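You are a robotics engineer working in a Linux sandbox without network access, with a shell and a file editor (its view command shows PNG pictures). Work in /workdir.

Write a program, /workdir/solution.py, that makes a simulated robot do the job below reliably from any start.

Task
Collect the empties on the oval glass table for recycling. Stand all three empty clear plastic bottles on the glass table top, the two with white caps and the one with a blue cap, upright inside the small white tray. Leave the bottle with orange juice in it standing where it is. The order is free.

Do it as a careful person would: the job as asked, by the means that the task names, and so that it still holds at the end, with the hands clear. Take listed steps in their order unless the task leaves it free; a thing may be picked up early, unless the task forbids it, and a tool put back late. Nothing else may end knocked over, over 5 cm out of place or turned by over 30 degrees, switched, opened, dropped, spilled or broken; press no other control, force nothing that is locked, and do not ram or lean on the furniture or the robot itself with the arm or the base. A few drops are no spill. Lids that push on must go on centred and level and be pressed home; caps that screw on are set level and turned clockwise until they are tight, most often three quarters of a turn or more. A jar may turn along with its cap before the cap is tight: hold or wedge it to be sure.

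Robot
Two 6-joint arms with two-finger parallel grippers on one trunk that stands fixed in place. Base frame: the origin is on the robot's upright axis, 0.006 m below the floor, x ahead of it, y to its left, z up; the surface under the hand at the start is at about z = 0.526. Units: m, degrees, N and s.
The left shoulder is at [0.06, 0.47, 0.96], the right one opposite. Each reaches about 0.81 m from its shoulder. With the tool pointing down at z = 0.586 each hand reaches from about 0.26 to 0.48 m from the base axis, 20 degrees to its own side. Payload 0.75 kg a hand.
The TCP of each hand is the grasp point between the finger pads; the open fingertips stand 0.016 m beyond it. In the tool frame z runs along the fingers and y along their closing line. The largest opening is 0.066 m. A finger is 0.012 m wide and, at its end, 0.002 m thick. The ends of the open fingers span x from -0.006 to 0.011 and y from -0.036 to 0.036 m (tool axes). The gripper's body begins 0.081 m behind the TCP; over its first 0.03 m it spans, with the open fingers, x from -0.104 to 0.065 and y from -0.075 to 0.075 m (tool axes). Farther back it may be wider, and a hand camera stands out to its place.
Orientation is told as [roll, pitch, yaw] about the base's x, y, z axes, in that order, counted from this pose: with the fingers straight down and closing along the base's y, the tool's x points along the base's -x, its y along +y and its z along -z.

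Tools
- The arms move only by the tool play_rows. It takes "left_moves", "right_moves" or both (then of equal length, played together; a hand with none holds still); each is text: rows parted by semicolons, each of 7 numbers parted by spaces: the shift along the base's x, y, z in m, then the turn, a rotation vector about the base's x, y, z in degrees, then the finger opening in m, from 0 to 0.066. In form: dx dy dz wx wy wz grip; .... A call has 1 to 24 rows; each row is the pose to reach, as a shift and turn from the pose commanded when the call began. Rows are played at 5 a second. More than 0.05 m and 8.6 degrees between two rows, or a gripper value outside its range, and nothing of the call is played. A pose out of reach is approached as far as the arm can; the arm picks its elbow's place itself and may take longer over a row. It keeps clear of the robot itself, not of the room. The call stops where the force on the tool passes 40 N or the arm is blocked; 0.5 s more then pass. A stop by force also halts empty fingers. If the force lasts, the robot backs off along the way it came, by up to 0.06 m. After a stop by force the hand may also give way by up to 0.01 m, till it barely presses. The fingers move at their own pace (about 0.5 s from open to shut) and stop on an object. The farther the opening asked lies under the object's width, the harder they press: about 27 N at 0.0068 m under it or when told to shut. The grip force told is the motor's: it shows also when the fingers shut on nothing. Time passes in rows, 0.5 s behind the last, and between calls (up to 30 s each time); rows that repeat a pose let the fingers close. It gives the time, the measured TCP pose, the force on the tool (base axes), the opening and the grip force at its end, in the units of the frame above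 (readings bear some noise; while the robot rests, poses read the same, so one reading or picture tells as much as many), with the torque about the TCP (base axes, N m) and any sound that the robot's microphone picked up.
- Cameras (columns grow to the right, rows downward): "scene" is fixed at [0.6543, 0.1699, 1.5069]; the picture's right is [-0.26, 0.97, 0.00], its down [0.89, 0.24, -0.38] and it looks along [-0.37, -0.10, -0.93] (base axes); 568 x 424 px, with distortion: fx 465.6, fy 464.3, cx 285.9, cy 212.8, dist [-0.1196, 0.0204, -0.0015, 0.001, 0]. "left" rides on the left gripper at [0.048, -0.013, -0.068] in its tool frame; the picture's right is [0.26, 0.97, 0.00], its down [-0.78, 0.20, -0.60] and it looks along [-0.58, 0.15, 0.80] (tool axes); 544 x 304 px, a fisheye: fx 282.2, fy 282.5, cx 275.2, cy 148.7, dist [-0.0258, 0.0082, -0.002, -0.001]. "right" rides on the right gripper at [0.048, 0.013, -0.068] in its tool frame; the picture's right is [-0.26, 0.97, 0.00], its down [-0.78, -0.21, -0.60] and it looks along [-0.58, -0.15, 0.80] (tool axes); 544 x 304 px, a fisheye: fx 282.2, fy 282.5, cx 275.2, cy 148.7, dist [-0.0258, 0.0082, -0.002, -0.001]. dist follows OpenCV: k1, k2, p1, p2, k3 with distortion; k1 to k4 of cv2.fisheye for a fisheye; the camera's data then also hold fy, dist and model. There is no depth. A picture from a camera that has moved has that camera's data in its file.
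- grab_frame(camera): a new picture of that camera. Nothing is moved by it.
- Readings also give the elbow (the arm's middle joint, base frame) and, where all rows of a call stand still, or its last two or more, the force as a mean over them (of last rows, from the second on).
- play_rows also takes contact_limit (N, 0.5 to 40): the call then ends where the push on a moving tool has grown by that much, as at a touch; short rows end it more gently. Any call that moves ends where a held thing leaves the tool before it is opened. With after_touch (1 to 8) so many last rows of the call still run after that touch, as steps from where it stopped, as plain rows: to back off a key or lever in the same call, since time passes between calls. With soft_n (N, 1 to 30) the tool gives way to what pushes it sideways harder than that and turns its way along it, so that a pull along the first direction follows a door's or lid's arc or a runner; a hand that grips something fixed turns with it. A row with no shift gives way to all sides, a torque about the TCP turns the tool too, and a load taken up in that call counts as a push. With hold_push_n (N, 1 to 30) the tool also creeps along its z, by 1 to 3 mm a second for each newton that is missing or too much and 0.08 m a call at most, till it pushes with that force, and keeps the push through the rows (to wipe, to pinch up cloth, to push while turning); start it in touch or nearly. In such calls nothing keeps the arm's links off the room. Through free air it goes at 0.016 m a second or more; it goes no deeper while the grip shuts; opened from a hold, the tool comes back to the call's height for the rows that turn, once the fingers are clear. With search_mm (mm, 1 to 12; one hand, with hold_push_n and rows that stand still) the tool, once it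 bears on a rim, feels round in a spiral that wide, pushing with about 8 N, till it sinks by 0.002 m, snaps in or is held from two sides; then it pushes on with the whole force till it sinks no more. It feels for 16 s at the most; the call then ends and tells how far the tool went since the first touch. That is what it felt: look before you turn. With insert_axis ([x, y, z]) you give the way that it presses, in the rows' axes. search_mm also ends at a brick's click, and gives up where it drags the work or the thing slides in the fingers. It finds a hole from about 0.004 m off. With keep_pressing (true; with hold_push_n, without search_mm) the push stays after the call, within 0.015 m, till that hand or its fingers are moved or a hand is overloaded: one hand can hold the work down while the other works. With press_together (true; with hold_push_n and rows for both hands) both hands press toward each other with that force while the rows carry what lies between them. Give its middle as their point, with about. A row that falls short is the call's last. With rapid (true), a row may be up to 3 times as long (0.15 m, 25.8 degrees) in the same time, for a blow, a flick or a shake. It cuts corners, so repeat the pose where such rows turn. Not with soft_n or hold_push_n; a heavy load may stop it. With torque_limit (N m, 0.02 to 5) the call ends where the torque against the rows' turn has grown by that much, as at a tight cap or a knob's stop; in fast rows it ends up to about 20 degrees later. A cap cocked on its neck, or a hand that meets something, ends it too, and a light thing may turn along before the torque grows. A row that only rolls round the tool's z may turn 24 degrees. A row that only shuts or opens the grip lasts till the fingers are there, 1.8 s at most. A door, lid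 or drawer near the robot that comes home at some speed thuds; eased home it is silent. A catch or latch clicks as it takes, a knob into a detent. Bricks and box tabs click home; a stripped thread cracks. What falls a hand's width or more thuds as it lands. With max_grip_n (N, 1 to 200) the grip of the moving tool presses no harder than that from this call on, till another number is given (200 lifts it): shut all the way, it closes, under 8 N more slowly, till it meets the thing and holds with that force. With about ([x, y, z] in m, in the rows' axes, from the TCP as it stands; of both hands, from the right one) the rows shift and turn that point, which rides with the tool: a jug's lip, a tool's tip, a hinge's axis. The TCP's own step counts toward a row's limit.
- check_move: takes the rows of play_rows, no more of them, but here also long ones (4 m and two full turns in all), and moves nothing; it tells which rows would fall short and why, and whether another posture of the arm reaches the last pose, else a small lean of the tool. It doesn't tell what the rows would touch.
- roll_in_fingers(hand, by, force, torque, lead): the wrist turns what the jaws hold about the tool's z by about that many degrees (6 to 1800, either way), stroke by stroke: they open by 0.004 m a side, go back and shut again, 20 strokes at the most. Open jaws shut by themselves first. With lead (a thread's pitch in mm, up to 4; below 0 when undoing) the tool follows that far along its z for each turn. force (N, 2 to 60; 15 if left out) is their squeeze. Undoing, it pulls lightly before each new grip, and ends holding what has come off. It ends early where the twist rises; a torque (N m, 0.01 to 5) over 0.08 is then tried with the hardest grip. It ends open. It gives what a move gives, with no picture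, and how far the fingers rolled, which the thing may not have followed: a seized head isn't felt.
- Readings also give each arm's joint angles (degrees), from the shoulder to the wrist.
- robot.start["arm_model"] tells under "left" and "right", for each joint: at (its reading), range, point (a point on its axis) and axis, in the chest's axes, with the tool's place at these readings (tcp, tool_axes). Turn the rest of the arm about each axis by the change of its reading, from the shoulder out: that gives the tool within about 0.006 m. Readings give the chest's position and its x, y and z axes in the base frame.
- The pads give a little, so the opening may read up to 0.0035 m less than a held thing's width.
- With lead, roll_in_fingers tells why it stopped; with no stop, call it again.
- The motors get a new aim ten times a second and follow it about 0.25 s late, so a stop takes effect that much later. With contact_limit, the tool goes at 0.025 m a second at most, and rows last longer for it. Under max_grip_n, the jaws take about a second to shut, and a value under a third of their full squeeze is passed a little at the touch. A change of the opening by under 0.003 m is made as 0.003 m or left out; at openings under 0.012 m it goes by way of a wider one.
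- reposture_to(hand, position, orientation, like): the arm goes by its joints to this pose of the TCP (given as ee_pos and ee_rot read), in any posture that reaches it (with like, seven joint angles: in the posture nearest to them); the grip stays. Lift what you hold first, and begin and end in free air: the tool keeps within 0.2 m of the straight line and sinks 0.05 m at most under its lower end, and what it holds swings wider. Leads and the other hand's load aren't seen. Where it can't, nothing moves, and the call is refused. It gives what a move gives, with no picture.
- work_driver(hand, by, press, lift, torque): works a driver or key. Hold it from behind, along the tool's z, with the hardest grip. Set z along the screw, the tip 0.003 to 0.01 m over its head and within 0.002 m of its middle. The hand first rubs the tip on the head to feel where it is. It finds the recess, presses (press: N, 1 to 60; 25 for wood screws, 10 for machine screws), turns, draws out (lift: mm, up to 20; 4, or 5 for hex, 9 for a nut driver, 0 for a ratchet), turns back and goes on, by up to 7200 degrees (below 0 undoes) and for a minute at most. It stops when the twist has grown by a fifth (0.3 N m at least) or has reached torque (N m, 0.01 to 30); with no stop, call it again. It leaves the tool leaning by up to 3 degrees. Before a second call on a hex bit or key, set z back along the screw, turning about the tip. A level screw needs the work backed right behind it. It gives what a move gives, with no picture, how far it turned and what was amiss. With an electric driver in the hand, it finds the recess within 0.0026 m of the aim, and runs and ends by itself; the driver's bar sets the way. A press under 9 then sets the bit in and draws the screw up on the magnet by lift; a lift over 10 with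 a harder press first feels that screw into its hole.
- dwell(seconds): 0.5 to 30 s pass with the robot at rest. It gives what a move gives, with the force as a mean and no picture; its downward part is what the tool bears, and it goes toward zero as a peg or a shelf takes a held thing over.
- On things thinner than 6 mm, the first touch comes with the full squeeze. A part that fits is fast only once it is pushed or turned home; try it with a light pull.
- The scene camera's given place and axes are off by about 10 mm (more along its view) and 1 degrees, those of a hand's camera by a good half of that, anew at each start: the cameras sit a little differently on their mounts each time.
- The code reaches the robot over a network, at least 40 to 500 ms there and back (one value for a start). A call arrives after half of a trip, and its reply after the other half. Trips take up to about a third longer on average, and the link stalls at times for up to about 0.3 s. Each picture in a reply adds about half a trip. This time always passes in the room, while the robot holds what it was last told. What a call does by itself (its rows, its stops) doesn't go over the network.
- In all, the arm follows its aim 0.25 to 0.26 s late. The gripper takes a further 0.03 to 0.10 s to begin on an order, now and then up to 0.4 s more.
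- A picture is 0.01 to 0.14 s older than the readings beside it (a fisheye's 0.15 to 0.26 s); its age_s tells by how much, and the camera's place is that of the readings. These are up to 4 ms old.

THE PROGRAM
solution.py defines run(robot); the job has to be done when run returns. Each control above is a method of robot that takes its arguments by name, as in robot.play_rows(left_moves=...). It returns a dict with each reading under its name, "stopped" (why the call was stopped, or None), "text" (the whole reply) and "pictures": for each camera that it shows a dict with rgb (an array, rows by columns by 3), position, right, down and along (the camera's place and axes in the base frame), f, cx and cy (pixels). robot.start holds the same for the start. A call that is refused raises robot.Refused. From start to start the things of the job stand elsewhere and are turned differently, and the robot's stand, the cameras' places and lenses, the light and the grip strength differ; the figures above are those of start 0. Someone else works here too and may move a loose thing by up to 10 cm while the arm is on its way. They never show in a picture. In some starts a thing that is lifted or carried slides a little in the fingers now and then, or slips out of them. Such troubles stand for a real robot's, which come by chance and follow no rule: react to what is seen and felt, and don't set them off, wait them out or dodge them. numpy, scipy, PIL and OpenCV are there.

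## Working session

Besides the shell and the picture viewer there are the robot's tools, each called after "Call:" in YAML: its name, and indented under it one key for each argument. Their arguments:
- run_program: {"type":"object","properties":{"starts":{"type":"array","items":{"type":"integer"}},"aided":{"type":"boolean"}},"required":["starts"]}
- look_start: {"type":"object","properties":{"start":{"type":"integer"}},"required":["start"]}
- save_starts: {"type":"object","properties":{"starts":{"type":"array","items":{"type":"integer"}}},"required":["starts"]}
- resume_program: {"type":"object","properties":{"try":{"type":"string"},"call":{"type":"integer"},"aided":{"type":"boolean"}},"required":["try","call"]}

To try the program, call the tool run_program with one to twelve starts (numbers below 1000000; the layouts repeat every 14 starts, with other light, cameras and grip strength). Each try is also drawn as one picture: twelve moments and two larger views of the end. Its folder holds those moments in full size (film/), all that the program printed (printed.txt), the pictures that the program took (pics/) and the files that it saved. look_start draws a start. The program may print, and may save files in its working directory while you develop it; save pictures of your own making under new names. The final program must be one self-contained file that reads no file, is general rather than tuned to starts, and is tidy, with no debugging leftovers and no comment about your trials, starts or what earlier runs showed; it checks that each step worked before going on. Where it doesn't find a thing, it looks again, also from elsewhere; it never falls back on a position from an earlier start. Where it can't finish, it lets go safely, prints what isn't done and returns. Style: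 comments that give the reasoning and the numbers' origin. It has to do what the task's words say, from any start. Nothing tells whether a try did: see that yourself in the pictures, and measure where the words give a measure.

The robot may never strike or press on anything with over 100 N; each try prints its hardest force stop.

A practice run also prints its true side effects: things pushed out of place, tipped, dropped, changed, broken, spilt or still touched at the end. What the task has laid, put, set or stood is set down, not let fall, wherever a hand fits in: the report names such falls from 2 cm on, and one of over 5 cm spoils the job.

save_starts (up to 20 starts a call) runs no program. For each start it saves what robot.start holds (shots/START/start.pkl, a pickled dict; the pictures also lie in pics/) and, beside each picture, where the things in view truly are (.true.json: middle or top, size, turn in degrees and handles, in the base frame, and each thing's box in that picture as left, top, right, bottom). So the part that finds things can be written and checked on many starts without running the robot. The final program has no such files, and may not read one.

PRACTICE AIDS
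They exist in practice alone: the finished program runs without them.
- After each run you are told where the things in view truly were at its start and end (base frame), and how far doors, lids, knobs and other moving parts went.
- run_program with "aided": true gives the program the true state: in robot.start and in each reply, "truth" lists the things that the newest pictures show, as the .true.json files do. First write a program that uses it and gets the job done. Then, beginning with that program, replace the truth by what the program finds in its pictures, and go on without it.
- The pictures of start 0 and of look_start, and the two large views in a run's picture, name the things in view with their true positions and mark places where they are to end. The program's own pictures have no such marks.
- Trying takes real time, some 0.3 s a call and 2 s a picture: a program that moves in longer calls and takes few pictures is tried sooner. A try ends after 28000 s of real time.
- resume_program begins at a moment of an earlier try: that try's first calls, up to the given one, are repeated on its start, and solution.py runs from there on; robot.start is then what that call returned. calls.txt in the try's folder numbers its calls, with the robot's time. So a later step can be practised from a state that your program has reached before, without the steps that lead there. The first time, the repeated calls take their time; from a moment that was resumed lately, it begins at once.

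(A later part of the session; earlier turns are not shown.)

```bash
cd /workdir; python3 -c "
import pickle, numpy as np, cv2, json
ims=[]
for s in [1,2,4,8,10,12]:
    d=pickle.load(open(f'shots/{s}/start.pkl','rb'))
    for c in ['left','right']:
        im=d['pictures'][c]['rgb'][:,:,::-1].copy()
        cv2.putText(im,str(s)+c,(5,25),0,0.8,(0,255,255),2)
        ims.append(im)
cv2.imwrite(f'my/hands.png',np.vstack([np.hstack(ims[i*3:i*3+3]) for i in range(4)]))
for s in range(20):
    d=pickle.load(open(f'shots/{s}/start.pkl','rb'))
    print(s,[(p['f'],p['fy'],p['cx'],p['cy'],p['dist'][0].item(),p['rgb'].shape[:2]) for p in d['pictures'].values()][:2])
for c in ['scene','left','right']:
  print([t for t in json.load(open(f'shots/16/pics/000_{c}.true.json'))['things'] if 'size' not in t])
"
```

```text
0 [(465.6, 464.3, 285.9, 212.8, -0.1196, (424, 568)), (282.2, 282.5, 275.2, 148.7, -0.0258, (304, 544))]
1 [(371.0, 370.0, 285.9, 212.8, -0.1196, (424, 568)), (282.2, 282.5, 275.2, 148.7, -0.0258, (304, 544))]
2 [(406.7, 405.6, 285.9, 212.8, -0.1196, (424, 568)), (282.2, 282.5, 275.2, 148.7, -0.0258, (304, 544))]
3 [(386.5, 385.4, 285.9, 212.8, -0.1196, (424, 568)), (282.2, 282.5, 275.2, 148.7, -0.0258, (304, 544))]
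4 [(494.5, 493.2, 285.9, 212.8, -0.1196, (424, 568)), (282.2, 282.5, 275.2, 148.7, -0.0258, (304, 544))]
5 [(510.2, 508.8, 285.9, 212.8, -0.1196, (424, 568)), (282.2, 282.5, 275.2, 148.7, -0.0258, (304, 544))]
6 [(510.2, 508.8, 285.9, 212.8, -0.1196, (424, 568)), (282.2, 282.5, 275.2, 148.7, -0.0258, (304, 544))]
7 [(439.2, 438.0, 285.9, 212.8, -0.1196, (424, 568)), (282.2, 282.5, 275.2, 148.7, -0.0258, (304, 544))]
8 [(510.2, 508.8, 285.9, 212.8, -0.1196, (424, 568)), (282.2, 282.5, 275.2, 148.7, -0.0258, (304, 544))]
9 [(464.8, 463.5, 285.9, 212.8, -0.1196, (424, 568)), (282.2, 282.5, 275.2, 148.7, -0.0258, (304, 544))]
10 [(510.2, 508.8, 285.9, 212.8, -0.1196, (424, 568)), (282.2, 282.5, 275.2, 148.7, -0.0258, (304, 544))]
11 [(480.2, 478.9, 285.9, 212.8, -0.1196, (424, 568)), (282.2, 282.5, 275.2, 148.7, -0.0258, (304, 544))]
12 [(382.5, 381.5, 285.9, 212.8, -0.1196, (424, 568)), (282.2, 282.5, 275.2, 148.7, -0.0258, (304, 544))]
13 [(419.0, 417.9, 285.9, 212.8, -0.1196, (424, 568)), (282.2, 282.5, 275.2, 148.7, -0.0258, (304, 544))]
14 [(510.2, 508.8, 285.9, 212.8, -0.1196, (424, 568)), (282.2, 282.5, 275.2, 148.7, -0.0258, (304, 544))]
15 [(441.1, 439.9, 285.9, 212.8, -0.1196, (424, 568)), (282.2, 282.5, 275.2, 148.7, -0.0258, (304, 544))]
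16 [(388.8, 387.8, 285.9, 212.8, -0.1196, (424, 568)), (282.2, 282.5, 275.2, 148.7, -0.0258, (304, 544))]
17 [(495.7, 494.3, 285.9, 212.8, -0.1196, (424, 568)), (282.2, 282.5, 275.2, 148.7, -0.0258, (304, 544))]
18 [(510.2, 508.8, 285.9, 212.8, -0.1196, (424, 568)), (282.2, 282.5, 275.2, 148.7, -0.0258, (304, 544))]
19 [(510.2, 508.8, 285.9, 212.8, -0.1196, (424, 568)), (282.2, 282.5, 275.2, 148.7, -0.0258, (304, 544))]
[{'name': 'crumpled tissue', 'centre': [0.469, 0.686, 0.531], 'corners': [[0.456, 0.697, 0.524], [0.449, 0.673, 0.526], [0.492, 0.678, 0.532], [0.49, 0.689, 0.531]], 'top_z': 0.543, 'box': [246, 48, 262, 61]}]
[{'name': 'crumpled tissue', 'centre': [0.469, 0.686, 0.531], 'corners': [[0.456, 0.697, 0.524], [0.449, 0.673, 0.526], [0.492, 0.678, 0.532], [0.49, 0.689, 0.531]], 'top_z': 0.543, 'box': [378, 74, 404, 106]}]
[{'name': 'crumpled tissue', 'centre': [0.469, 0.686, 0.531], 'corners': [[0.456, 0.697, 0.524], [0.449, 0.673, 0.526], [0.492, 0.678, 0.532], [0.49, 0.689, 0.531]], 'top_z': 0.543}]
```

View /workdir/my/hands.png

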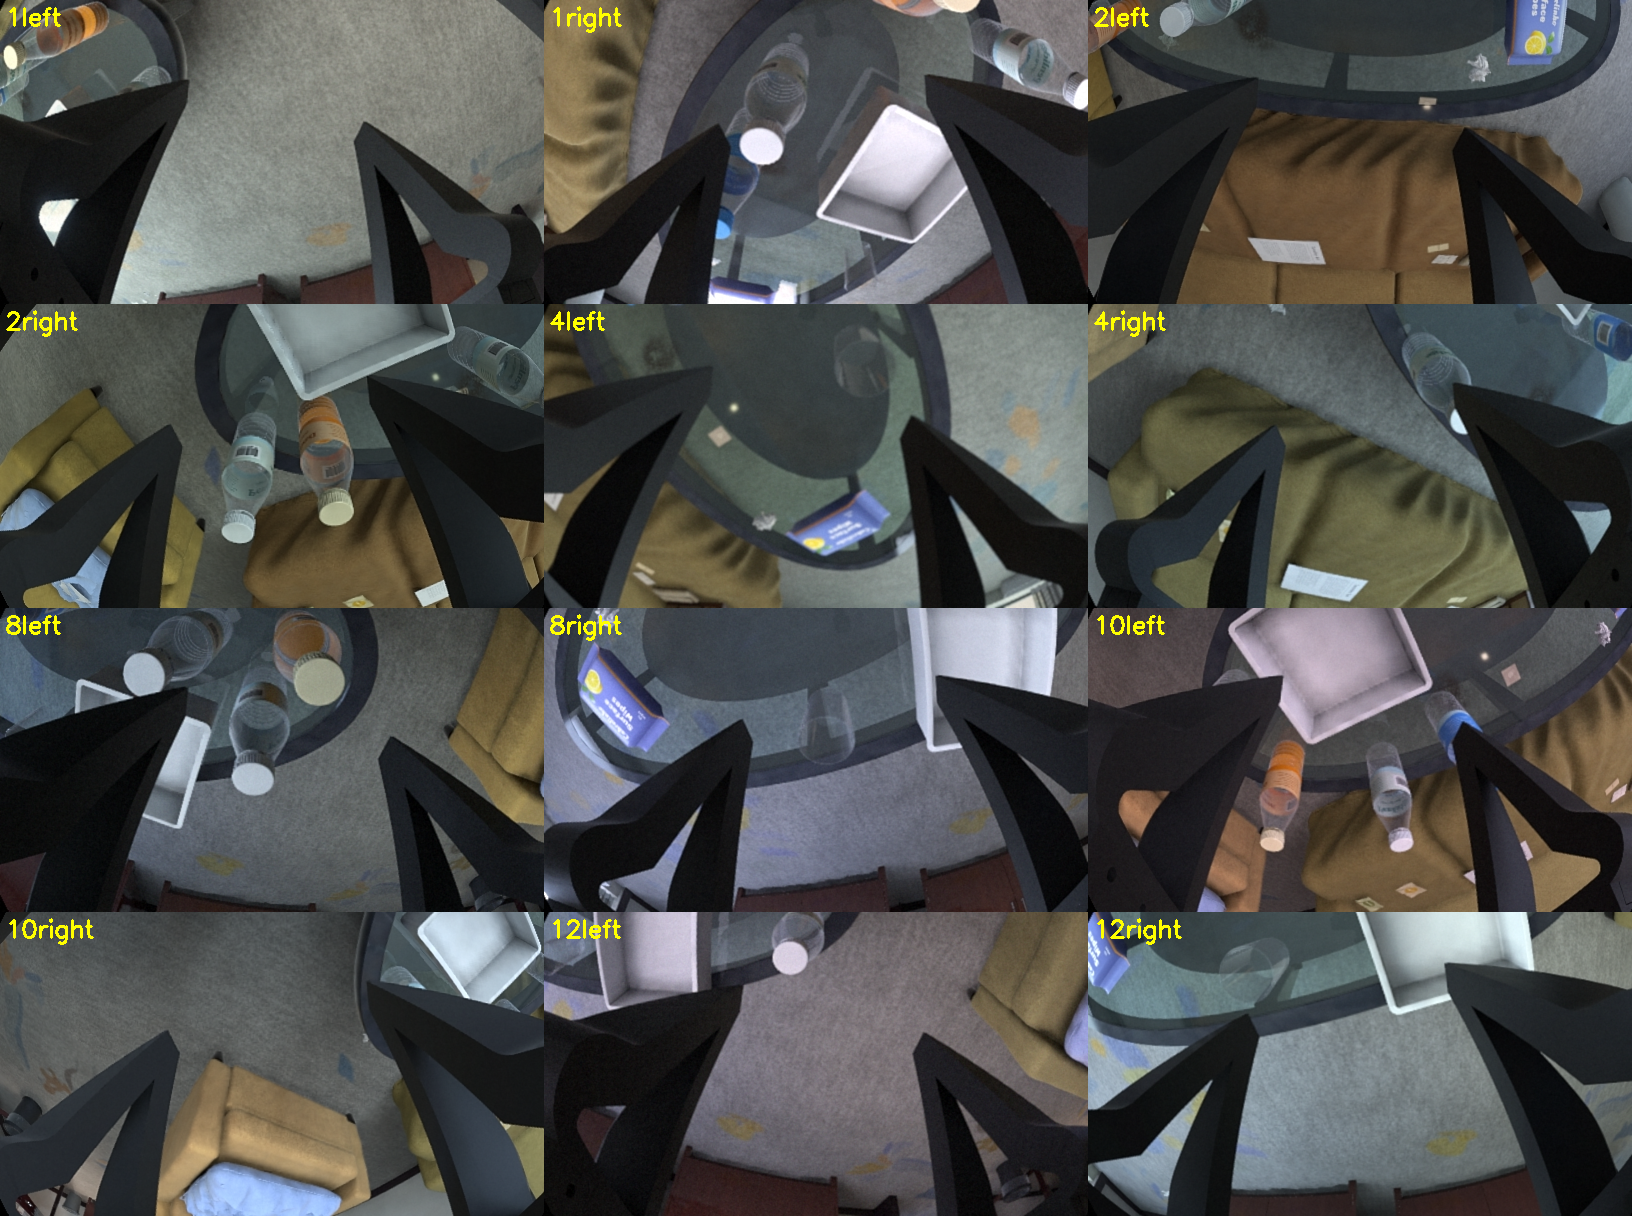

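```bash
mkdir -p /workdir/dev; cd /workdir; cat > dev/exp1.py <<'EOF'
import numpy as np, pickle
from scipy.spatial.transform import Rotation as Rot
R0=np.diag([-1.,1,-1])
SH={'left':np.array([0.06,0.47,0.96]),'right':np.array([0.06,-0.47,0.96])}
def tool(yaw,tilt):
    return Rot.from_euler('ZY',[yaw,-tilt],degrees=True).as_matrix()@R0
def az(h,p):
    d=p[:2]-SH[h][:2]; return np.degrees(np.arctan2(d[1],d[0]))
def rad(h,p): return np.linalg.norm(p[:2]-SH[h][:2])
class B:
    def __init__(s,robot):
        s.r=robot; s.last=robot.start; s.log=[('start',robot.start)]; s.truth=robot.start.get('truth')
    def note(s,tag,rep):
        s.log.append((tag,rep))
        if 'left_ee_pos' in rep: s.last=rep
        if rep.get('truth'): s.truth=rep['truth']
    def pose(s,h):
        return np.array(s.last[h+'_ee_pos']),Rot.from_euler('xyz',s.last[h+'_ee_rot'],degrees=True).as_matrix()@R0
    def move(s,h,p,R,grip,tag='',step=0.04,hold=0,**kw):
        p0,Ra=s.pose(h); d=np.array(p)-p0; w=Rot.from_matrix(R@Ra.T).as_rotvec(degrees=True)
        n=int(max(1,np.ceil(np.linalg.norm(d)/step),np.ceil(np.linalg.norm(w)/7)))
        rows=[np.r_[d*k/n,w*k/n,grip] for k in list(range(1,n+1))+[n]*hold]
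        return s.play(h,rows,tag,p,**kw)
    def play(s,h,rows,tag,p=None,**kw):
        rep=s.r.play_rows(**{h+'_moves':';'.join(' '.join('%.4f'%v for v in r) for r in rows)},**kw)
        s.note(tag,rep)
        print(tag,h,'t',rep['time'],'aim',None if p is None else np.round(p,4),'pos',rep[h+'_ee_pos'],rep[h+'_ee_rot'],'F',rep[h+'_force'],'w',rep[h+'_width'],rep[h+'_gripper_force'],rep['stopped'],list(rep['pictures']))
        return rep
    def grab(s,c,tag):
        rep=s.r.grab_frame(camera=c); s.note(tag,rep); return rep
    def things(s,name):
        t=s.truth['things'] if isinstance(s.truth,dict) else s.truth
        return [x for x in t if x['name']==name]
def run(robot):
    b=B(robot)
    try: job(b)
    finally: pickle.dump(b.log,open('log.pkl','wb'))
def job(b):
    print(b.truth)
    tray=b.things('white tray')[0]; tc=np.array(tray['centre']); zt=tray['foot_top_z'][0]
    a=np.radians(tray['yaw']); u=np.array([np.cos(a),np.sin(a),0]); v=np.array([-u[1],u[0],0])
    slots=[tc+i*0.047*u+j*0.044*v for i in(-1,1) for j in (-1,1)]
    bots=[np.array(t['centre']) for t in b.things('empty water bottle')]
    for h,sg in(('left',1),('right',-1)):
        p,R=b.pose(h); b.move(h,[p[0],p[1],0.98],R,0.066,'up')
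        p=np.array([0.33,0.55*sg,1.0]); b.move(h,p,tool(az(h,p),0),0.066,'park')
    r=b.grab('scene','scene'); print(r['text'],list(r))
    for c in bots:
        h,k=min(((h,k) for h in SH for k in range(len(slots))),key=lambda x:max(rad(x[0],c),rad(x[0],slots[x[1]]))+0.01*rad(x[0],c))
        sl=slots.pop(k); r=max(rad(h,c),rad(h,sl)); tilt=np.degrees(np.arcsin(np.clip((r-0.56)/0.2,0,0.9)))
        print('bottle',c,h,'tilt',tilt)
        cap=np.array([c[0],c[1],zt+0.209]); R=tool(az(h,c),tilt)
        b.move(h,cap+[0,0,0.16],R,0.066,'high'); b.grab(h,'high')
        b.move(h,cap-R[:,2]*0.06,R,0.066,'near');b.move(h,cap-R[:,2]*0.06,R,0.066,'near'); b.grab(h,'near')
        b.move(h,cap,R,0.066,'at',step=0.015);b.move(h,cap,R,0.066,'at',step=0.015); b.grab(h,'at')
        rep=b.play(h,[[0]*7]*2,'shut',max_grip_n=25); print(rep['text']); b.grab(h,'shut')
        def show():
            p=b.pose(h)[0]
            for n in ['bottle cap','empty water bottle']:
                t=min(b.things(n),key=lambda t:np.linalg.norm(np.array(t['centre'])-p)); print('    ',n,np.round(np.array(t['centre'])-p,4),'tilt',t.get('tilt'))
        show()
        b.move(h,cap+[0,0,0.24],R,0,'lift'); b.grab(h,'lift'); show()
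        R=tool(az(h,sl),tilt); q=np.array([sl[0],sl[1],zt+0.209])
        b.move(h,q+[0,0,0.24],R,0,'carry'); b.grab(h,'carry'); show()
        b.move(h,q+[0,0,0.10],R,0,'over'); b.grab(h,'over'); show()
        b.move(h,q+[0,0,0.03],R,0,'low'); b.grab(h,'low'); show()
        rep=b.move(h,q+[0,0,-0.01],R,0,'touch',step=0.004,contact_limit=4); print(rep['text']);b.grab(h,'touch'); show()
        b.play(h,[[0]*6+[0.04],[0]*6+[0.066]],'open'); b.grab(h,'open'); show()
        b.move(h,q+[0,0,0.1],R,0.066,'leave'); b.grab(h,'leave'); show()
        p=np.array([0.33,0.55*(1 if h=='left' else -1),1.0]); b.move(h,p,tool(az(h,p),0),0.066,'park')
        b.grab('scene','scene')
EOF
cp dev/exp1.py solution.py
```

```text
(no output)
```

Call:
run_program:
  starts: [0]
  aided: true

```text
start 0: the program ran to its end; ended at 91 s after 83 calls; force stops 0; side effects: none; picture: runs/002_start0/film.png
truly, at the start (base frame, m): empty water bottle middle [0.416, -0.137, 0.632], turned -160.0 degrees; white tray middle [0.531, 0.211, 0.566], turned 143.0 degrees; empty water bottle middle [0.359, 0.026, 0.632], turned 161.0 degrees; empty water bottle middle [0.397, 0.325, 0.632], turned -69.0 degrees; bottle cap middle [0.359, 0.026, 0.735], turned 161.0 degrees; bottle cap middle [0.397, 0.325, 0.735], turned -69.0 degrees; bottle cap middle [0.416, -0.137, 0.735], turned -160.0 degrees; bottle cap middle [0.235, 0.186, 0.735], turned -166.0 degrees; juice bottle middle [0.235, 0.186, 0.632], turned -166.0 degrees
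truly, at the end (base frame, m): empty water bottle middle [0.593, 0.22, 0.637], turned -126.0 degrees; white tray middle [0.531, 0.211, 0.566], turned 143.0 degrees; empty water bottle middle [0.517, 0.276, 0.637], turned -166.0 degrees; empty water bottle middle [0.467, 0.204, 0.637], turned -79.0 degrees; bottle cap middle [0.517, 0.276, 0.74], turned -166.0 degrees
15.6, 10.6, -6.5] w 0.0304 27.1 None []
     bottle cap [ 0.0018 -0.0032  0.0015] tilt 2
     empty water bottle [ 0.0048 -0.0042 -0.1015] tilt 2
over left t 80.3 aim [0.467  0.2041 0.835 ] pos [0.4671, 0.2016, 0.8425] [0.1, -0.7, -33.4] F [1.2, -0.5, 4.2] w 0.0304 26.9 None []
     bottle cap [ 0.0009 -0.0026 -0.0005] tilt 1
     empty water bottle [ 0.0019 -0.0026 -0.1035] tilt 1
low left t 81.7 aim [0.467  0.2041 0.765 ] pos [0.4664, 0.2025, 0.7664] [0.1, 0.2, -33.4] F [-0.1, -0.5, 4.2] w 0.0304 27.1 None []
     bottle cap [ 0.0006 -0.0015  0.0006] tilt 0
     empty water bottle [ 0.0006 -0.0015 -0.1024] tilt 1
touch left t 83.8 aim [0.467  0.2041 0.725 ] pos [0.4665, 0.2041, 0.7498] [0.0, 0.4, -33.4] F [-0.9, 0.0, -2.8] w 0.0304 27.1 stopped in row 5 (left hand): the force on the tool changed by as much as was asked; the commanded pose now lies on the row's line, as far along as the tool got []
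time: 83.8
left_ee_pos: [0.4665, 0.2041, 0.7498]
left_ee_rot: [0.0, 0.4, -33.4]
left_force: [-0.9, 0.0, -2.8]
left_moment: [-0.25, -0.26, 0.03]
left_width: 0.0304
left_gripper_force: 27.1
left_joint angles: [33.2, 43.9, 0.0, 84.2, -0.1, 52.3, -0.2]
left_elbow: [0.27, 0.3321, 1.135]
right_ee_pos: [0.327, -0.5494, 1.0252]
right_ee_rot: [2.7, -0.9, -16.7]
right_force: [-1.3, 0.4, -1.5]
right_moment: [-0.14, -0.2, 0.0]
right_width: 0.0661
right_gripper_force: 0.3
right_joint angles: [-18.5, -15.3, 0.0, 113.0, 2.7, 81.5, -2.2]
right_elbow: [0.0398, -0.463, 1.2651]
left joints allow a turn about the tool's z of: [170.0, -170.0]
chest position: [0.0001, -0.0001, 0.9599]
chest axes: [[1.0, 0.0, 0.0], [0.0, 1.0, 0.0], [0.0, 0.0, 1.0]]
stopped in row 5 (left hand): the force on the tool changed by as much as was asked; the commanded pose now lies on the row's line, as far along as the tool got
     bottle cap [ 0.0005 -0.0021  0.0022] tilt 0
     empty water bottle [ 0.0005 -0.0011 -0.1008] tilt 1
open left t 85.4 aim None pos [0.4653, 0.2043, 0.75] [-0.1, 0.7, -33.4] F [0.0, -0.4, -2.8] w 0.0654 0.1 None []
     bottle cap [ 0.0027 -0.0003 -0.01  ] tilt 0
     empty water bottle [ 0.0027 -0.0003 -0.113 ] tilt 0
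leave left t 87.0 aim [0.467  0.2041 0.835 ] pos [0.4663, 0.2044, 0.8257] [0.0, 1.2, -33.4] F [-2.4, 0.6, -8.2] w 0.0654 0.0 None []
     bottle cap [ 0.0007 -0.0004 -0.0857] tilt 0
     empty water bottle [ 0.0007 -0.0004 -0.1887] tilt 0
park left t 90.2 aim [0.33 0.55 1.  ] pos [0.3392, 0.5433, 1.0119] [0.3, -1.0, 16.6] F [2.0, -1.1, -9.3] w 0.0654 0.1 None []
```

View /workdir/runs/002_start0/film.png

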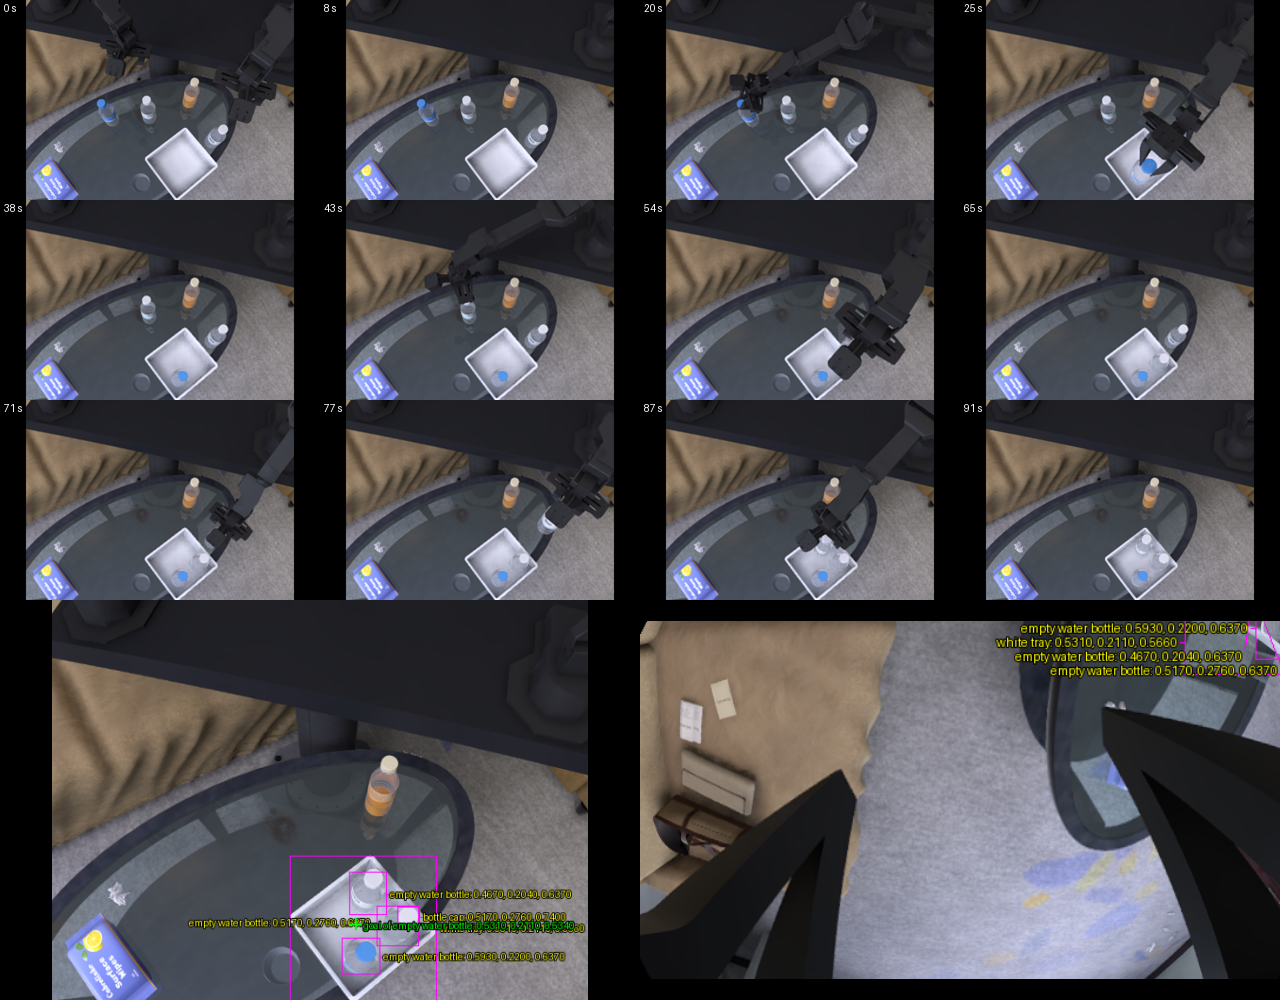

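```bash
cd /workdir; ls runs/002_start0 runs/002_start0/film; ls runs/002_start0/pics | head -8; grep -E "^(up|park|high|near|at|shut|lift|carry|over|low|touch|open|leave|bottle|    )" runs/002_start0/printed.txt | cut -c1-170 | head -80; head -5 runs/002_start0/calls.txt | cut -c1-200
```

```text
runs/002_start0:
calls.txt
film
film.png
log.pkl
pics
printed.txt
solution.py

runs/002_start0/film:
00_0s.png
01_8s.png
02_20s.png
03_25s.png
04_38s.png
05_43s.png
06_54s.png
07_65s.png
08_71s.png
09_77s.png
10_87s.png
11_91s.png
000_left.json
000_left.png
000_right.json
000_right.png
000_scene.json
000_scene.png
006_scene.json
006_scene.png
up left t 0.8 aim [0.3703 0.2992 0.98  ] pos [0.3687, 0.3023, 0.9707] [1.0, 1.8, 0.0] F [-0.1, -1.0, -8.3] w 0.0661 0.1 None []
park left t 2.9 aim [0.33 0.55 1.  ] pos [0.331, 0.5443, 1.0061] [-0.9, -0.1, 16.3] F [3.4, 1.1, -5.6] w 0.0661 0.1 None []
up right t 4.2 aim [ 0.2872 -0.0317  0.98  ] pos [0.2877, -0.0304, 0.9628] [-2.1, 1.2, 0.1] F [-1.5, -1.9, -9.0] w 0.0661 0.1 None []
park right t 7.7 aim [ 0.33 -0.55  1.  ] pos [0.3269, -0.5472, 1.0246] [2.6, -0.9, -16.6] F [-11.4, 3.6, -7.2] w 0.0661 0.0 None []
bottle [ 0.416 -0.137  0.632] left tilt 45.92823296779029
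high left t 12.4 aim [ 0.416 -0.137  0.895] pos [0.4178, -0.1279, 0.894] [-0.1, -46.8, -59.5] F [-13.2, 21.4, -1.5] w 0.0661 0.0 None []
near left t 14.2 aim [ 0.3942 -0.0998  0.7767] pos [0.3954, -0.1049, 0.7815] [0.0, -46.2, -59.3] F [4.3, -3.6, 4.7] w 0.0661 0.1 None []
near left t 15.1 aim [ 0.3942 -0.0998  0.7767] pos [0.3903, -0.1015, 0.7736] [-0.2, -45.9, -60.0] F [3.0, -6.3, 2.5] w 0.0661 0.1 None []
at left t 17.1 aim [ 0.416 -0.137  0.735] pos [0.4151, -0.1331, 0.7308] [0.1, -45.6, -59.8] F [-14.7, 21.5, 7.8] w 0.0661 0.1 None []
at left t 18.0 aim [ 0.416 -0.137  0.735] pos [0.4186, -0.136, 0.7352] [0.2, -45.9, -59.4] F [-12.1, 23.3, 8.3] w 0.0661 0.1 None []
shut left t 19.6 aim None pos [0.4189, -0.136, 0.7353] [0.2, -45.8, -59.3] F [-12.2, 24.3, 7.5] w 0.0304 27.3 None []
     bottle cap [-0.0019  0.     -0.0003] tilt 0
     empty water bottle [-0.0019  0.     -0.1033] tilt 0
lift left t 21.8 aim [ 0.416 -0.137  0.975] pos [0.4194, -0.1388, 0.9416] [0.0, -43.6, -59.5] F [-1.0, 1.3, -8.1] w 0.0304 27.1 None []
     bottle cap [-0.0024 -0.0012  0.0004] tilt 2
     empty water bottle [-0.0034  0.0018 -0.1026] tilt 2
carry left t 24.8 aim [0.595  0.2179 0.975 ] pos [0.5933, 0.2105, 0.9943] [-0.4, -46.8, -25.4] F [17.9, -10.2, -0.3] w 0.0304 26.8 None []
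     bottle cap [-0.0023  0.0005  0.0007] tilt 2
     empty water bottle [ 0.0007 -0.0015 -0.1023] tilt 2
over left t 26.6 aim [0.595  0.2179 0.835 ] pos [0.5913, 0.218, 0.8603] [0.3, -48.3, -25.7] F [3.7, -1.9, 4.6] w 0.0304 27.2 None []
     bottle cap [-0.0023  0.     -0.0003] tilt 3
     empty water bottle [ 0.0037 -0.002  -0.1033] tilt 3
low left t 28.5 aim [0.595  0.2179 0.765 ] pos [0.5901, 0.2221, 0.7572] [0.1, -45.1, -25.1] F [-11.3, 6.3, 7.1] w 0.0304 26.9 None []
     bottle cap [-0.0011 -0.0001  0.0018] tilt 0
     empty water bottle [-1.100e-03 -1.000e-04 -1.012e-01] tilt 0
touch left t 31.2 aim [0.595  0.2179 0.725 ] pos [0.5973, 0.2182, 0.7394] [0.1, -46.4, -25.5] F [12.5, -6.6, -4.6] w 0.0304 27.1 stopped in row 8 (left hand): the force o
     bottle cap [-0.0023 -0.0002  0.0006] tilt 1
     empty water bottle [-0.0033  0.0008 -0.1024] tilt 1
open left t 32.6 aim None pos [0.5947, 0.22, 0.7364] [0.0, -45.5, -25.0] F [8.8, -5.0, -5.1] w 0.0661 0.0 None []
     bottle cap [-0.0007 -0.001   0.0036] tilt 0
     empty water bottle [-0.0007 -0.001  -0.0994] tilt 0
leave left t 34.4 aim [0.595  0.2179 0.835 ] pos [0.5945, 0.2175, 0.8226] [-0.1, -44.6, -25.2] F [7.1, -3.9, -9.3] w 0.0661 0.1 None []
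     bottle cap [-0.0015  0.0025 -0.0826] tilt 0
     empty water bottle [-0.0015  0.0025 -0.1856] tilt 0
park left t 37.8 aim [0.33 0.55 1.  ] pos [0.3343, 0.5456, 1.02] [-0.2, -0.9, 16.6] F [0.8, -0.3, -8.9] w 0.0661 0.0 None []
bottle [0.359 0.026 0.632] left tilt 0.0
high left t 41.6 aim [0.359 0.026 0.895] pos [0.3593, 0.0364, 0.8962] [0.2, -0.9, -55.5] F [-11.4, 18.8, -2.7] w 0.0661 0.1 None []
near left t 43.3 aim [0.359 0.026 0.795] pos [0.3593, 0.0217, 0.8018] [0.1, -0.6, -56.5] F [3.4, -3.5, 4.7] w 0.0661 0.1 None []
near left t 44.4 aim [0.359 0.026 0.795] pos [0.3572, 0.0251, 0.7936] [0.1, -0.1, -56.4] F [1.1, -2.7, 5.7] w 0.0661 0.0 None []
at left t 46.2 aim [0.359 0.026 0.735] pos [0.3563, 0.0269, 0.7329] [0.0, 0.6, -56.3] F [-8.1, 11.8, 4.8] w 0.0661 0.0 None []
at left t 47.1 aim [0.359 0.026 0.735] pos [0.3587, 0.0278, 0.7317] [-0.1, 0.6, -55.9] F [-10.3, 14.1, 6.3] w 0.0661 0.1 None []
shut left t 48.9 aim None pos [0.3598, 0.027, 0.7316] [-0.1, 0.2, -55.8] F [-2.4, 1.9, 5.6] w 0.0304 27.2 None []
     bottle cap [-0.0008 -0.002   0.0034] tilt 0
     empty water bottle [-0.0008 -0.002  -0.0996] tilt 0
lift left t 51.3 aim [0.359 0.026 0.975] pos [0.3618, 0.0253, 0.955] [-0.1, 2.1, -55.7] F [-2.0, 2.6, -7.4] w 0.0304 27.6 None []
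     bottle cap [-0.0008 -0.0033  0.004 ] tilt 1
     empty water bottle [-0.0018 -0.0013 -0.099 ] tilt 1
carry left t 53.9 aim [0.5199 0.2744 0.975 ] pos [0.5189, 0.2683, 0.9833] [0.1, -1.0, -23.4] F [-7.9, 3.3, -8.3] w 0.0304 27.4 None []
     bottle cap [ 0.0001 -0.0013  0.0037] tilt 2
     empty water bottle [ 0.0031 -0.0023 -0.0993] tilt 2
over left t 55.8 aim [0.5199 0.2744 0.835 ] pos [0.521, 0.2783, 0.8511] [0.0, -1.7, -22.7] F [3.3, -2.9, 5.1] w 0.0304 27.6 None []
     bottle cap [ 0.     -0.0013  0.0029] tilt 3
     empty water bottle [ 0.004  -0.0023 -0.1001] tilt 3
low left t 57.4 aim [0.5199 0.2744 0.765 ] pos [0.5172, 0.2777, 0.7631] [0.0, 0.4, -23.1] F [-6.8, 4.1, 4.7] w 0.0304 26.4 None []
     bottle cap [-0.0002 -0.0017  0.0029] tilt 0
     empty water bottle [ 0.0008 -0.0017 -0.1001] tilt 0
touch left t 58.9 aim [0.5199 0.2744 0.725 ] pos [0.5169, 0.2773, 0.7581] [0.0, 0.7, -23.1] F [1.5, -0.1, -2.8] w 0.0304 27.2 stopped in row 2 (left hand): the force on t
     bottle cap [ 0.0001 -0.0013  0.0039] tilt 0
     empty water bottle [ 0.0001 -0.0013 -0.0991] tilt 0
open left t 60.3 aim None pos [0.5156, 0.2776, 0.7581] [-0.1, 1.0, -23.1] F [-4.7, 1.7, -1.5] w 0.0657 0.0 None []
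     bottle cap [ 0.0014 -0.0016 -0.0181] tilt 0
     empty water bottle [ 0.0014 -0.0016 -0.1211] tilt 0
leave left t 61.7 aim [0.5199 0.2744 0.835 ] pos [0.5159, 0.2775, 0.822] [-0.1, 1.4, -23.1] F [-2.4, 0.8, -7.7] w 0.0657 0.1 None []
     bottle cap [ 0.0011 -0.0015 -0.082 ] tilt 0
     empty water bottle [ 0.0011 -0.0015 -0.185 ] tilt 0
park left t 64.7 aim [0.33 0.55 1.  ] pos [0.3426, 0.5426, 1.0214] [0.1, -1.7, 16.4] F [8.9, 0.8, -0.1] w 0.0657 0.0 None []
bottle [0.397 0.325 0.632] left tilt 0.0
high left t 67.1 aim [0.397 0.325 0.895] pos [0.3891, 0.3324, 0.8976] [0.1, -0.4, -22.6] F [-11.6, 5.0, -0.1] w 0.0657 0.0 None []
near left t 68.8 aim [0.397 0.325 0.795] pos [0.4029, 0.3206, 0.798] [0.1, -0.7, -23.5] F [4.0, -0.8, 5.7] w 0.0657 0.0 None []
near left t 69.7 aim [0.397 0.325 0.795] pos [0.3959, 0.3231, 0.7923] [-0.1, 0.2, -23.7] F [4.8, -2.9, 5.3] w 0.0657 0.1 None []
at left t 71.5 aim [0.397 0.325 0.735] pos [0.3974, 0.3249, 0.7394] [0.0, -0.2, -23.4] F [2.6, -1.4, 4.9] w 0.0657 0.0 None []
at left t 72.4 aim [0.397 0.325 0.735] pos [0.3962, 0.3254, 0.7339] [0.1, -0.1, -23.2] F [2.1, -1.4, 5.3] w 0.0657 0.1 None []
shut left t 74.2 aim None pos [0.3959, 0.3255, 0.7334] [-0.2, 0.0, -23.4] F [-1.3, -0.3, 4.3] w 0.0304 26.7 None []
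     bottle cap [ 0.0011 -0.0015  0.0016] tilt 0
     empty water bottle [ 0.0011 -0.0015 -0.1014] tilt 0
lift left t 76.6 aim [0.397 0.325 0.975] pos [0.3943, 0.326, 0.9604] [-0.2, 2.2, -23.2] F [0.3, 0.9, -8.1] w 0.0304 26.6 None []
     bottle cap [ 0.0007 -0.002   0.0026] tilt 2
     empty water bottle [-0.0023  0.     -0.1004] tilt 2
carry left t 78.4 aim [0.467  0.2041 0.975 ] pos [0.4682, 0.2072, 0.9805] [0.1, -1.4, -32.4] F [-15.6, 10.6, -6.5] w 0.0304 27.1 None []
     bottle cap [ 0.0018 -0.0032  0.0015] tilt 2
1 0.8 s play_rows
2 2.9 s play_rows
3 4.2 s play_rows
4 7.7 s play_rows
5 8.0 s grab_frame
```

```bash
cd /workdir; cat > dev/sheet.py <<'EOF'
import numpy as np, cv2
def sheet(ims,path,cols=3,labels=None,scale=1.0):
    H=max(i.shape[0] for i in ims); W=max(i.shape[1] for i in ims)
    out=[]
    for k,i in enumerate(ims):
        if i.ndim==2: i=np.dstack([i]*3)
        c=np.zeros((H,W,3),np.uint8); c[:i.shape[0],:i.shape[1]]=np.clip(i[:,:,::-1],0,255)
        if scale!=1: c=cv2.resize(c,None,fx=scale,fy=scale,interpolation=cv2.INTER_AREA if scale<1 else cv2.INTER_CUBIC)
        if labels: cv2.putText(c,str(labels[k]),(4,14),0,0.45,(0,255,255),1)
        out.append(c)
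    while len(out)%cols: out.append(np.zeros_like(out[0]))
    cv2.imwrite(path,np.vstack([np.hstack(out[i:i+cols]) for i in range(0,len(out),cols)]))
EOF
python3 -c "
import pickle,sys; sys.path.insert(0,'dev')
from sheet import *
L=pickle.load(open('runs/002_start0/log.pkl','rb'))
ims=[(t,r['pictures']['left']['rgb']) for t,r in L[1:] if 'left' in r['pictures'] and t in('high','near','at','shut','carry','over')]
ims=ims[:6]+ims[12:]
sheet([i for t,i in ims],'my/a.png',3,[t for t,i in ims])
r=[r for t,r in L if t=='scene'][0]; print(r['text'],list(r)); print(L[0][1]['truth'][0])
"
```

```text
taken ['stopped', 'text', 'taken', 'truth', 'pictures']
{'name': 'empty water bottle', 'centre': [0.416, -0.137, 0.632], 'size': [0.062, 0.062, 0.213], 'yaw': -160.0, 'tilt': 0, 'foot_top_z': [0.526, 0.739]}
```

View /workdir/my/a.png

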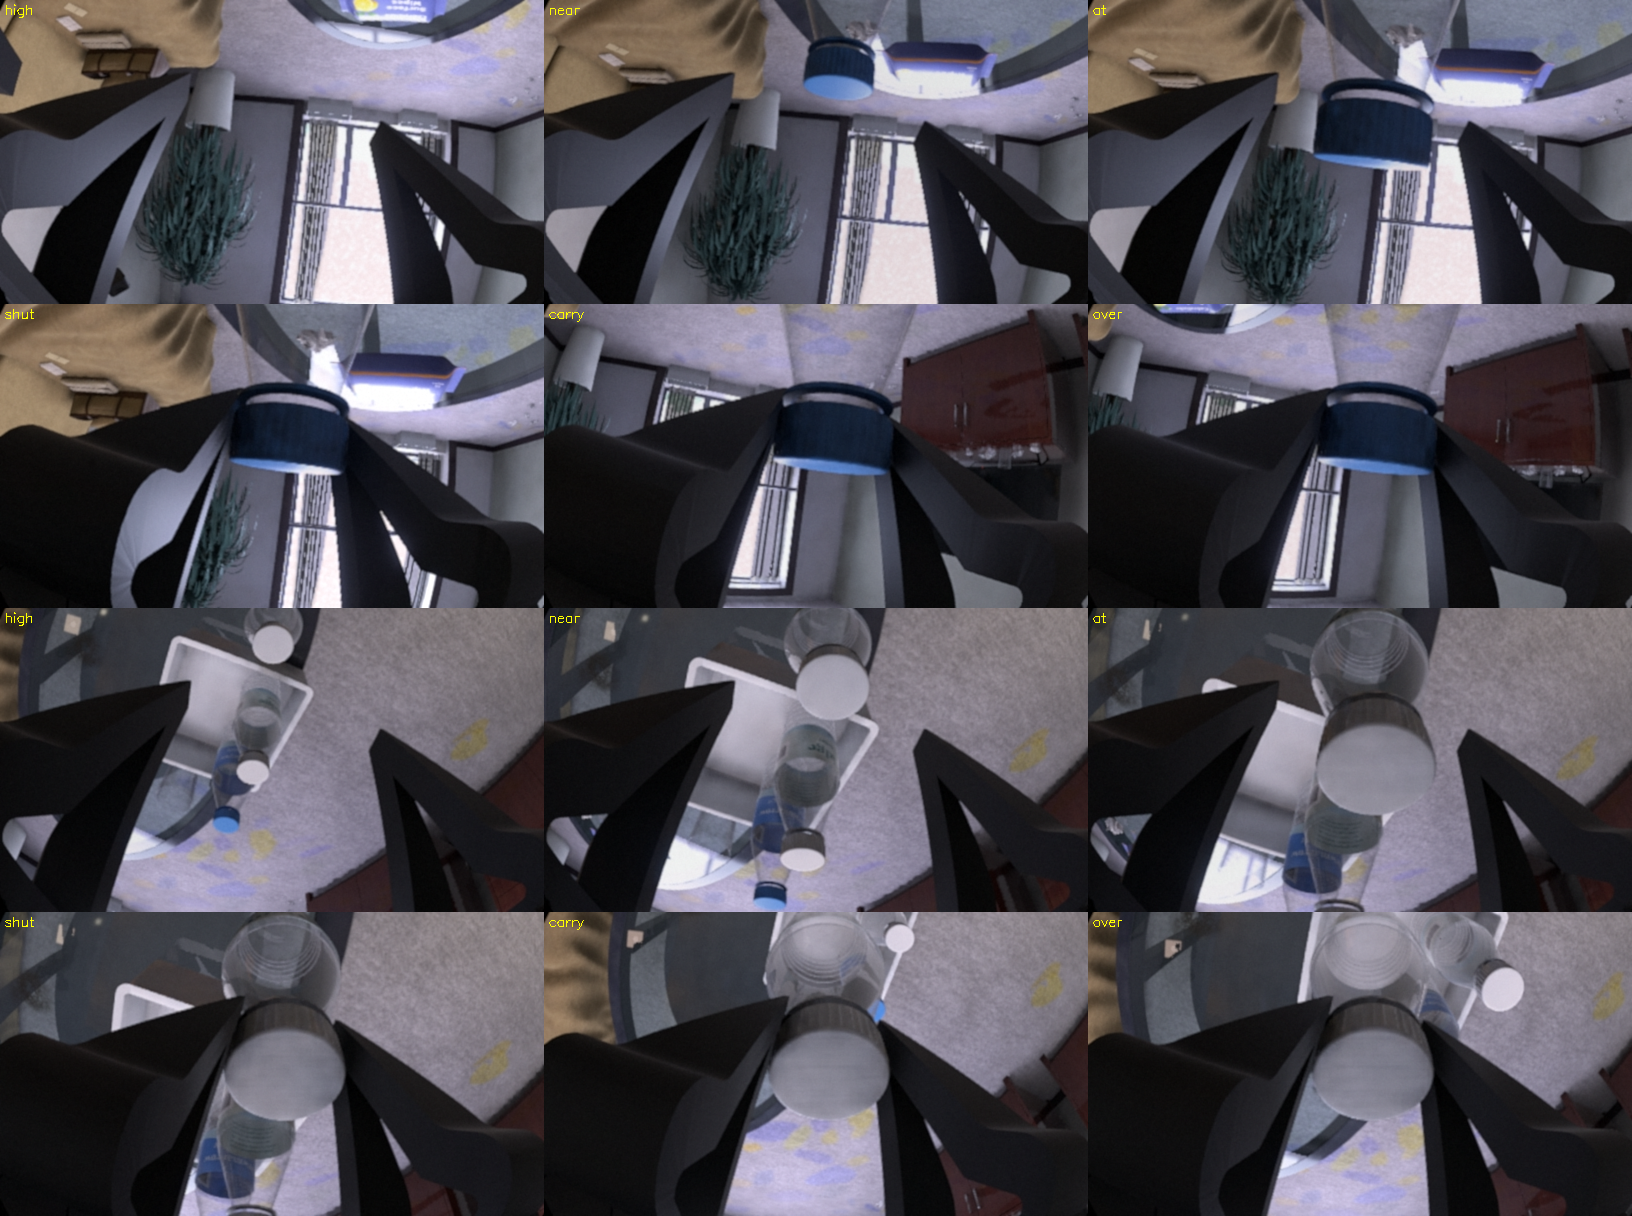

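```bash
cd /workdir; cat > dev/kin.py <<'EOF'
import numpy as np
from scipy.spatial.transform import Rotation as Rot
R0=np.diag([-1.,1,-1])
class Kin:
    def __init__(s,model,chest):
        k=[0,1,3,4,5,6]
        s.at=np.radians(np.array(model['at'])[k]); s.rng=np.radians(np.array(model['range'])[k])
        s.pt=np.array(model['point'])[k]+chest; s.ax=np.array(model['axis'])[k]; s.ax/=np.linalg.norm(s.ax,axis=1)[:,None]
        s.tcp=np.array(model['tcp'])+chest; s.R=Rot.from_matrix(np.array(model['tool_axes']).T).as_matrix()
    def fk(s,q):
        R=np.eye(3); t=np.zeros(3); P=[];A=[]
        Rs=Rot.from_rotvec(s.ax*(q-s.at)[:,None]).as_matrix()
        for j in range(6):
            P.append(R@s.pt[j]+t); A.append(R@s.ax[j])
            t=t+R@(s.pt[j]-Rs[j]@s.pt[j]); R=R@Rs[j]
        p=R@s.tcp+t; P=np.array(P);A=np.array(A)
        return p,R@s.R,np.vstack([np.cross(A,p-P).T,A.T])
    def ik(s,p,R,q):
        for _ in range(40):
            a,B,J=s.fk(q); e=np.r_[p-a,Rot.from_matrix(R@B.T).as_rotvec()]
            if np.abs(e).max()<1e-6: break
            d=np.linalg.solve(J.T@J+1e-5*np.eye(6),J.T@e); q=q+d*min(1,0.4/np.abs(d).max())
        return q
EOF
cat dev/kin.py > solution.py; cat >> solution.py <<'EOF'
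import pickle
SH={'left':np.array([0.06,0.47,0.96]),'right':np.array([0.06,-0.47,0.96])}
def tool(yaw,tilt):
    return Rot.from_euler('ZY',[yaw,-tilt],degrees=True).as_matrix()@R0
def run(robot):
    st=dict(robot.start); st.pop('pictures'); log=[st]
    rng=np.random.default_rng(1)
    for h,sg in (('left',1),('right',-1)):
        print(robot.check_move(**{h+'_moves':'0.6 0 0 0 0 0 0.066'})['text'])
        P=np.array(st[h+'_ee_pos']); R=Rot.from_euler('xyz',st[h+'_ee_rot'],degrees=True).as_matrix()@R0
        def go(p,Rn,step,tag):
            nonlocal P,R
            d=p-P; w=Rot.from_matrix(Rn@R.T).as_rotvec(degrees=True)
            n=int(min(24,max(1,np.ceil(np.linalg.norm(d)/step),np.ceil(np.linalg.norm(w)/7))))
            rep=robot.play_rows(**{h+'_moves':';'.join(' '.join('%.5f'%v for v in np.r_[d*k/n,w*k/n,0.066]) for k in range(1,n+1))})
            P,R=p,Rn; log.append((h,tag,P,R,rep))
            if rep['stopped'] or 'short' in rep['text']: print(rep['text'].split('chest axes')[1])
        go(P+[0,0,0.05],R,0.02,'up')
        for i in range(7):
            a=-sg*rng.uniform(-10,25); r=rng.uniform(0.3,0.52); p=SH[h]+[r*np.cos(np.radians(a)),r*np.sin(np.radians(a)),rng.uniform(-0.04,0.04)]
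            Rn=tool(a+rng.uniform(-40,40),rng.uniform(-10,30))
            go(p,Rn,0.04,'far')
            rep=robot.dwell(seconds=1); log.append((h,'dwell',P,R,rep))
            go(p-[0,0,0.08],Rn,0.012,'down')
            rep=robot.dwell(seconds=1); log.append((h,'dwell',P,R,rep))
            if i<2:
                for k in range(1,8): go(p-[0,0,0.08-0.005*k],Rn,0.012,'creep')
    pickle.dump(log,open('log.pkl','wb'))
EOF
```

```text
(no output)
```

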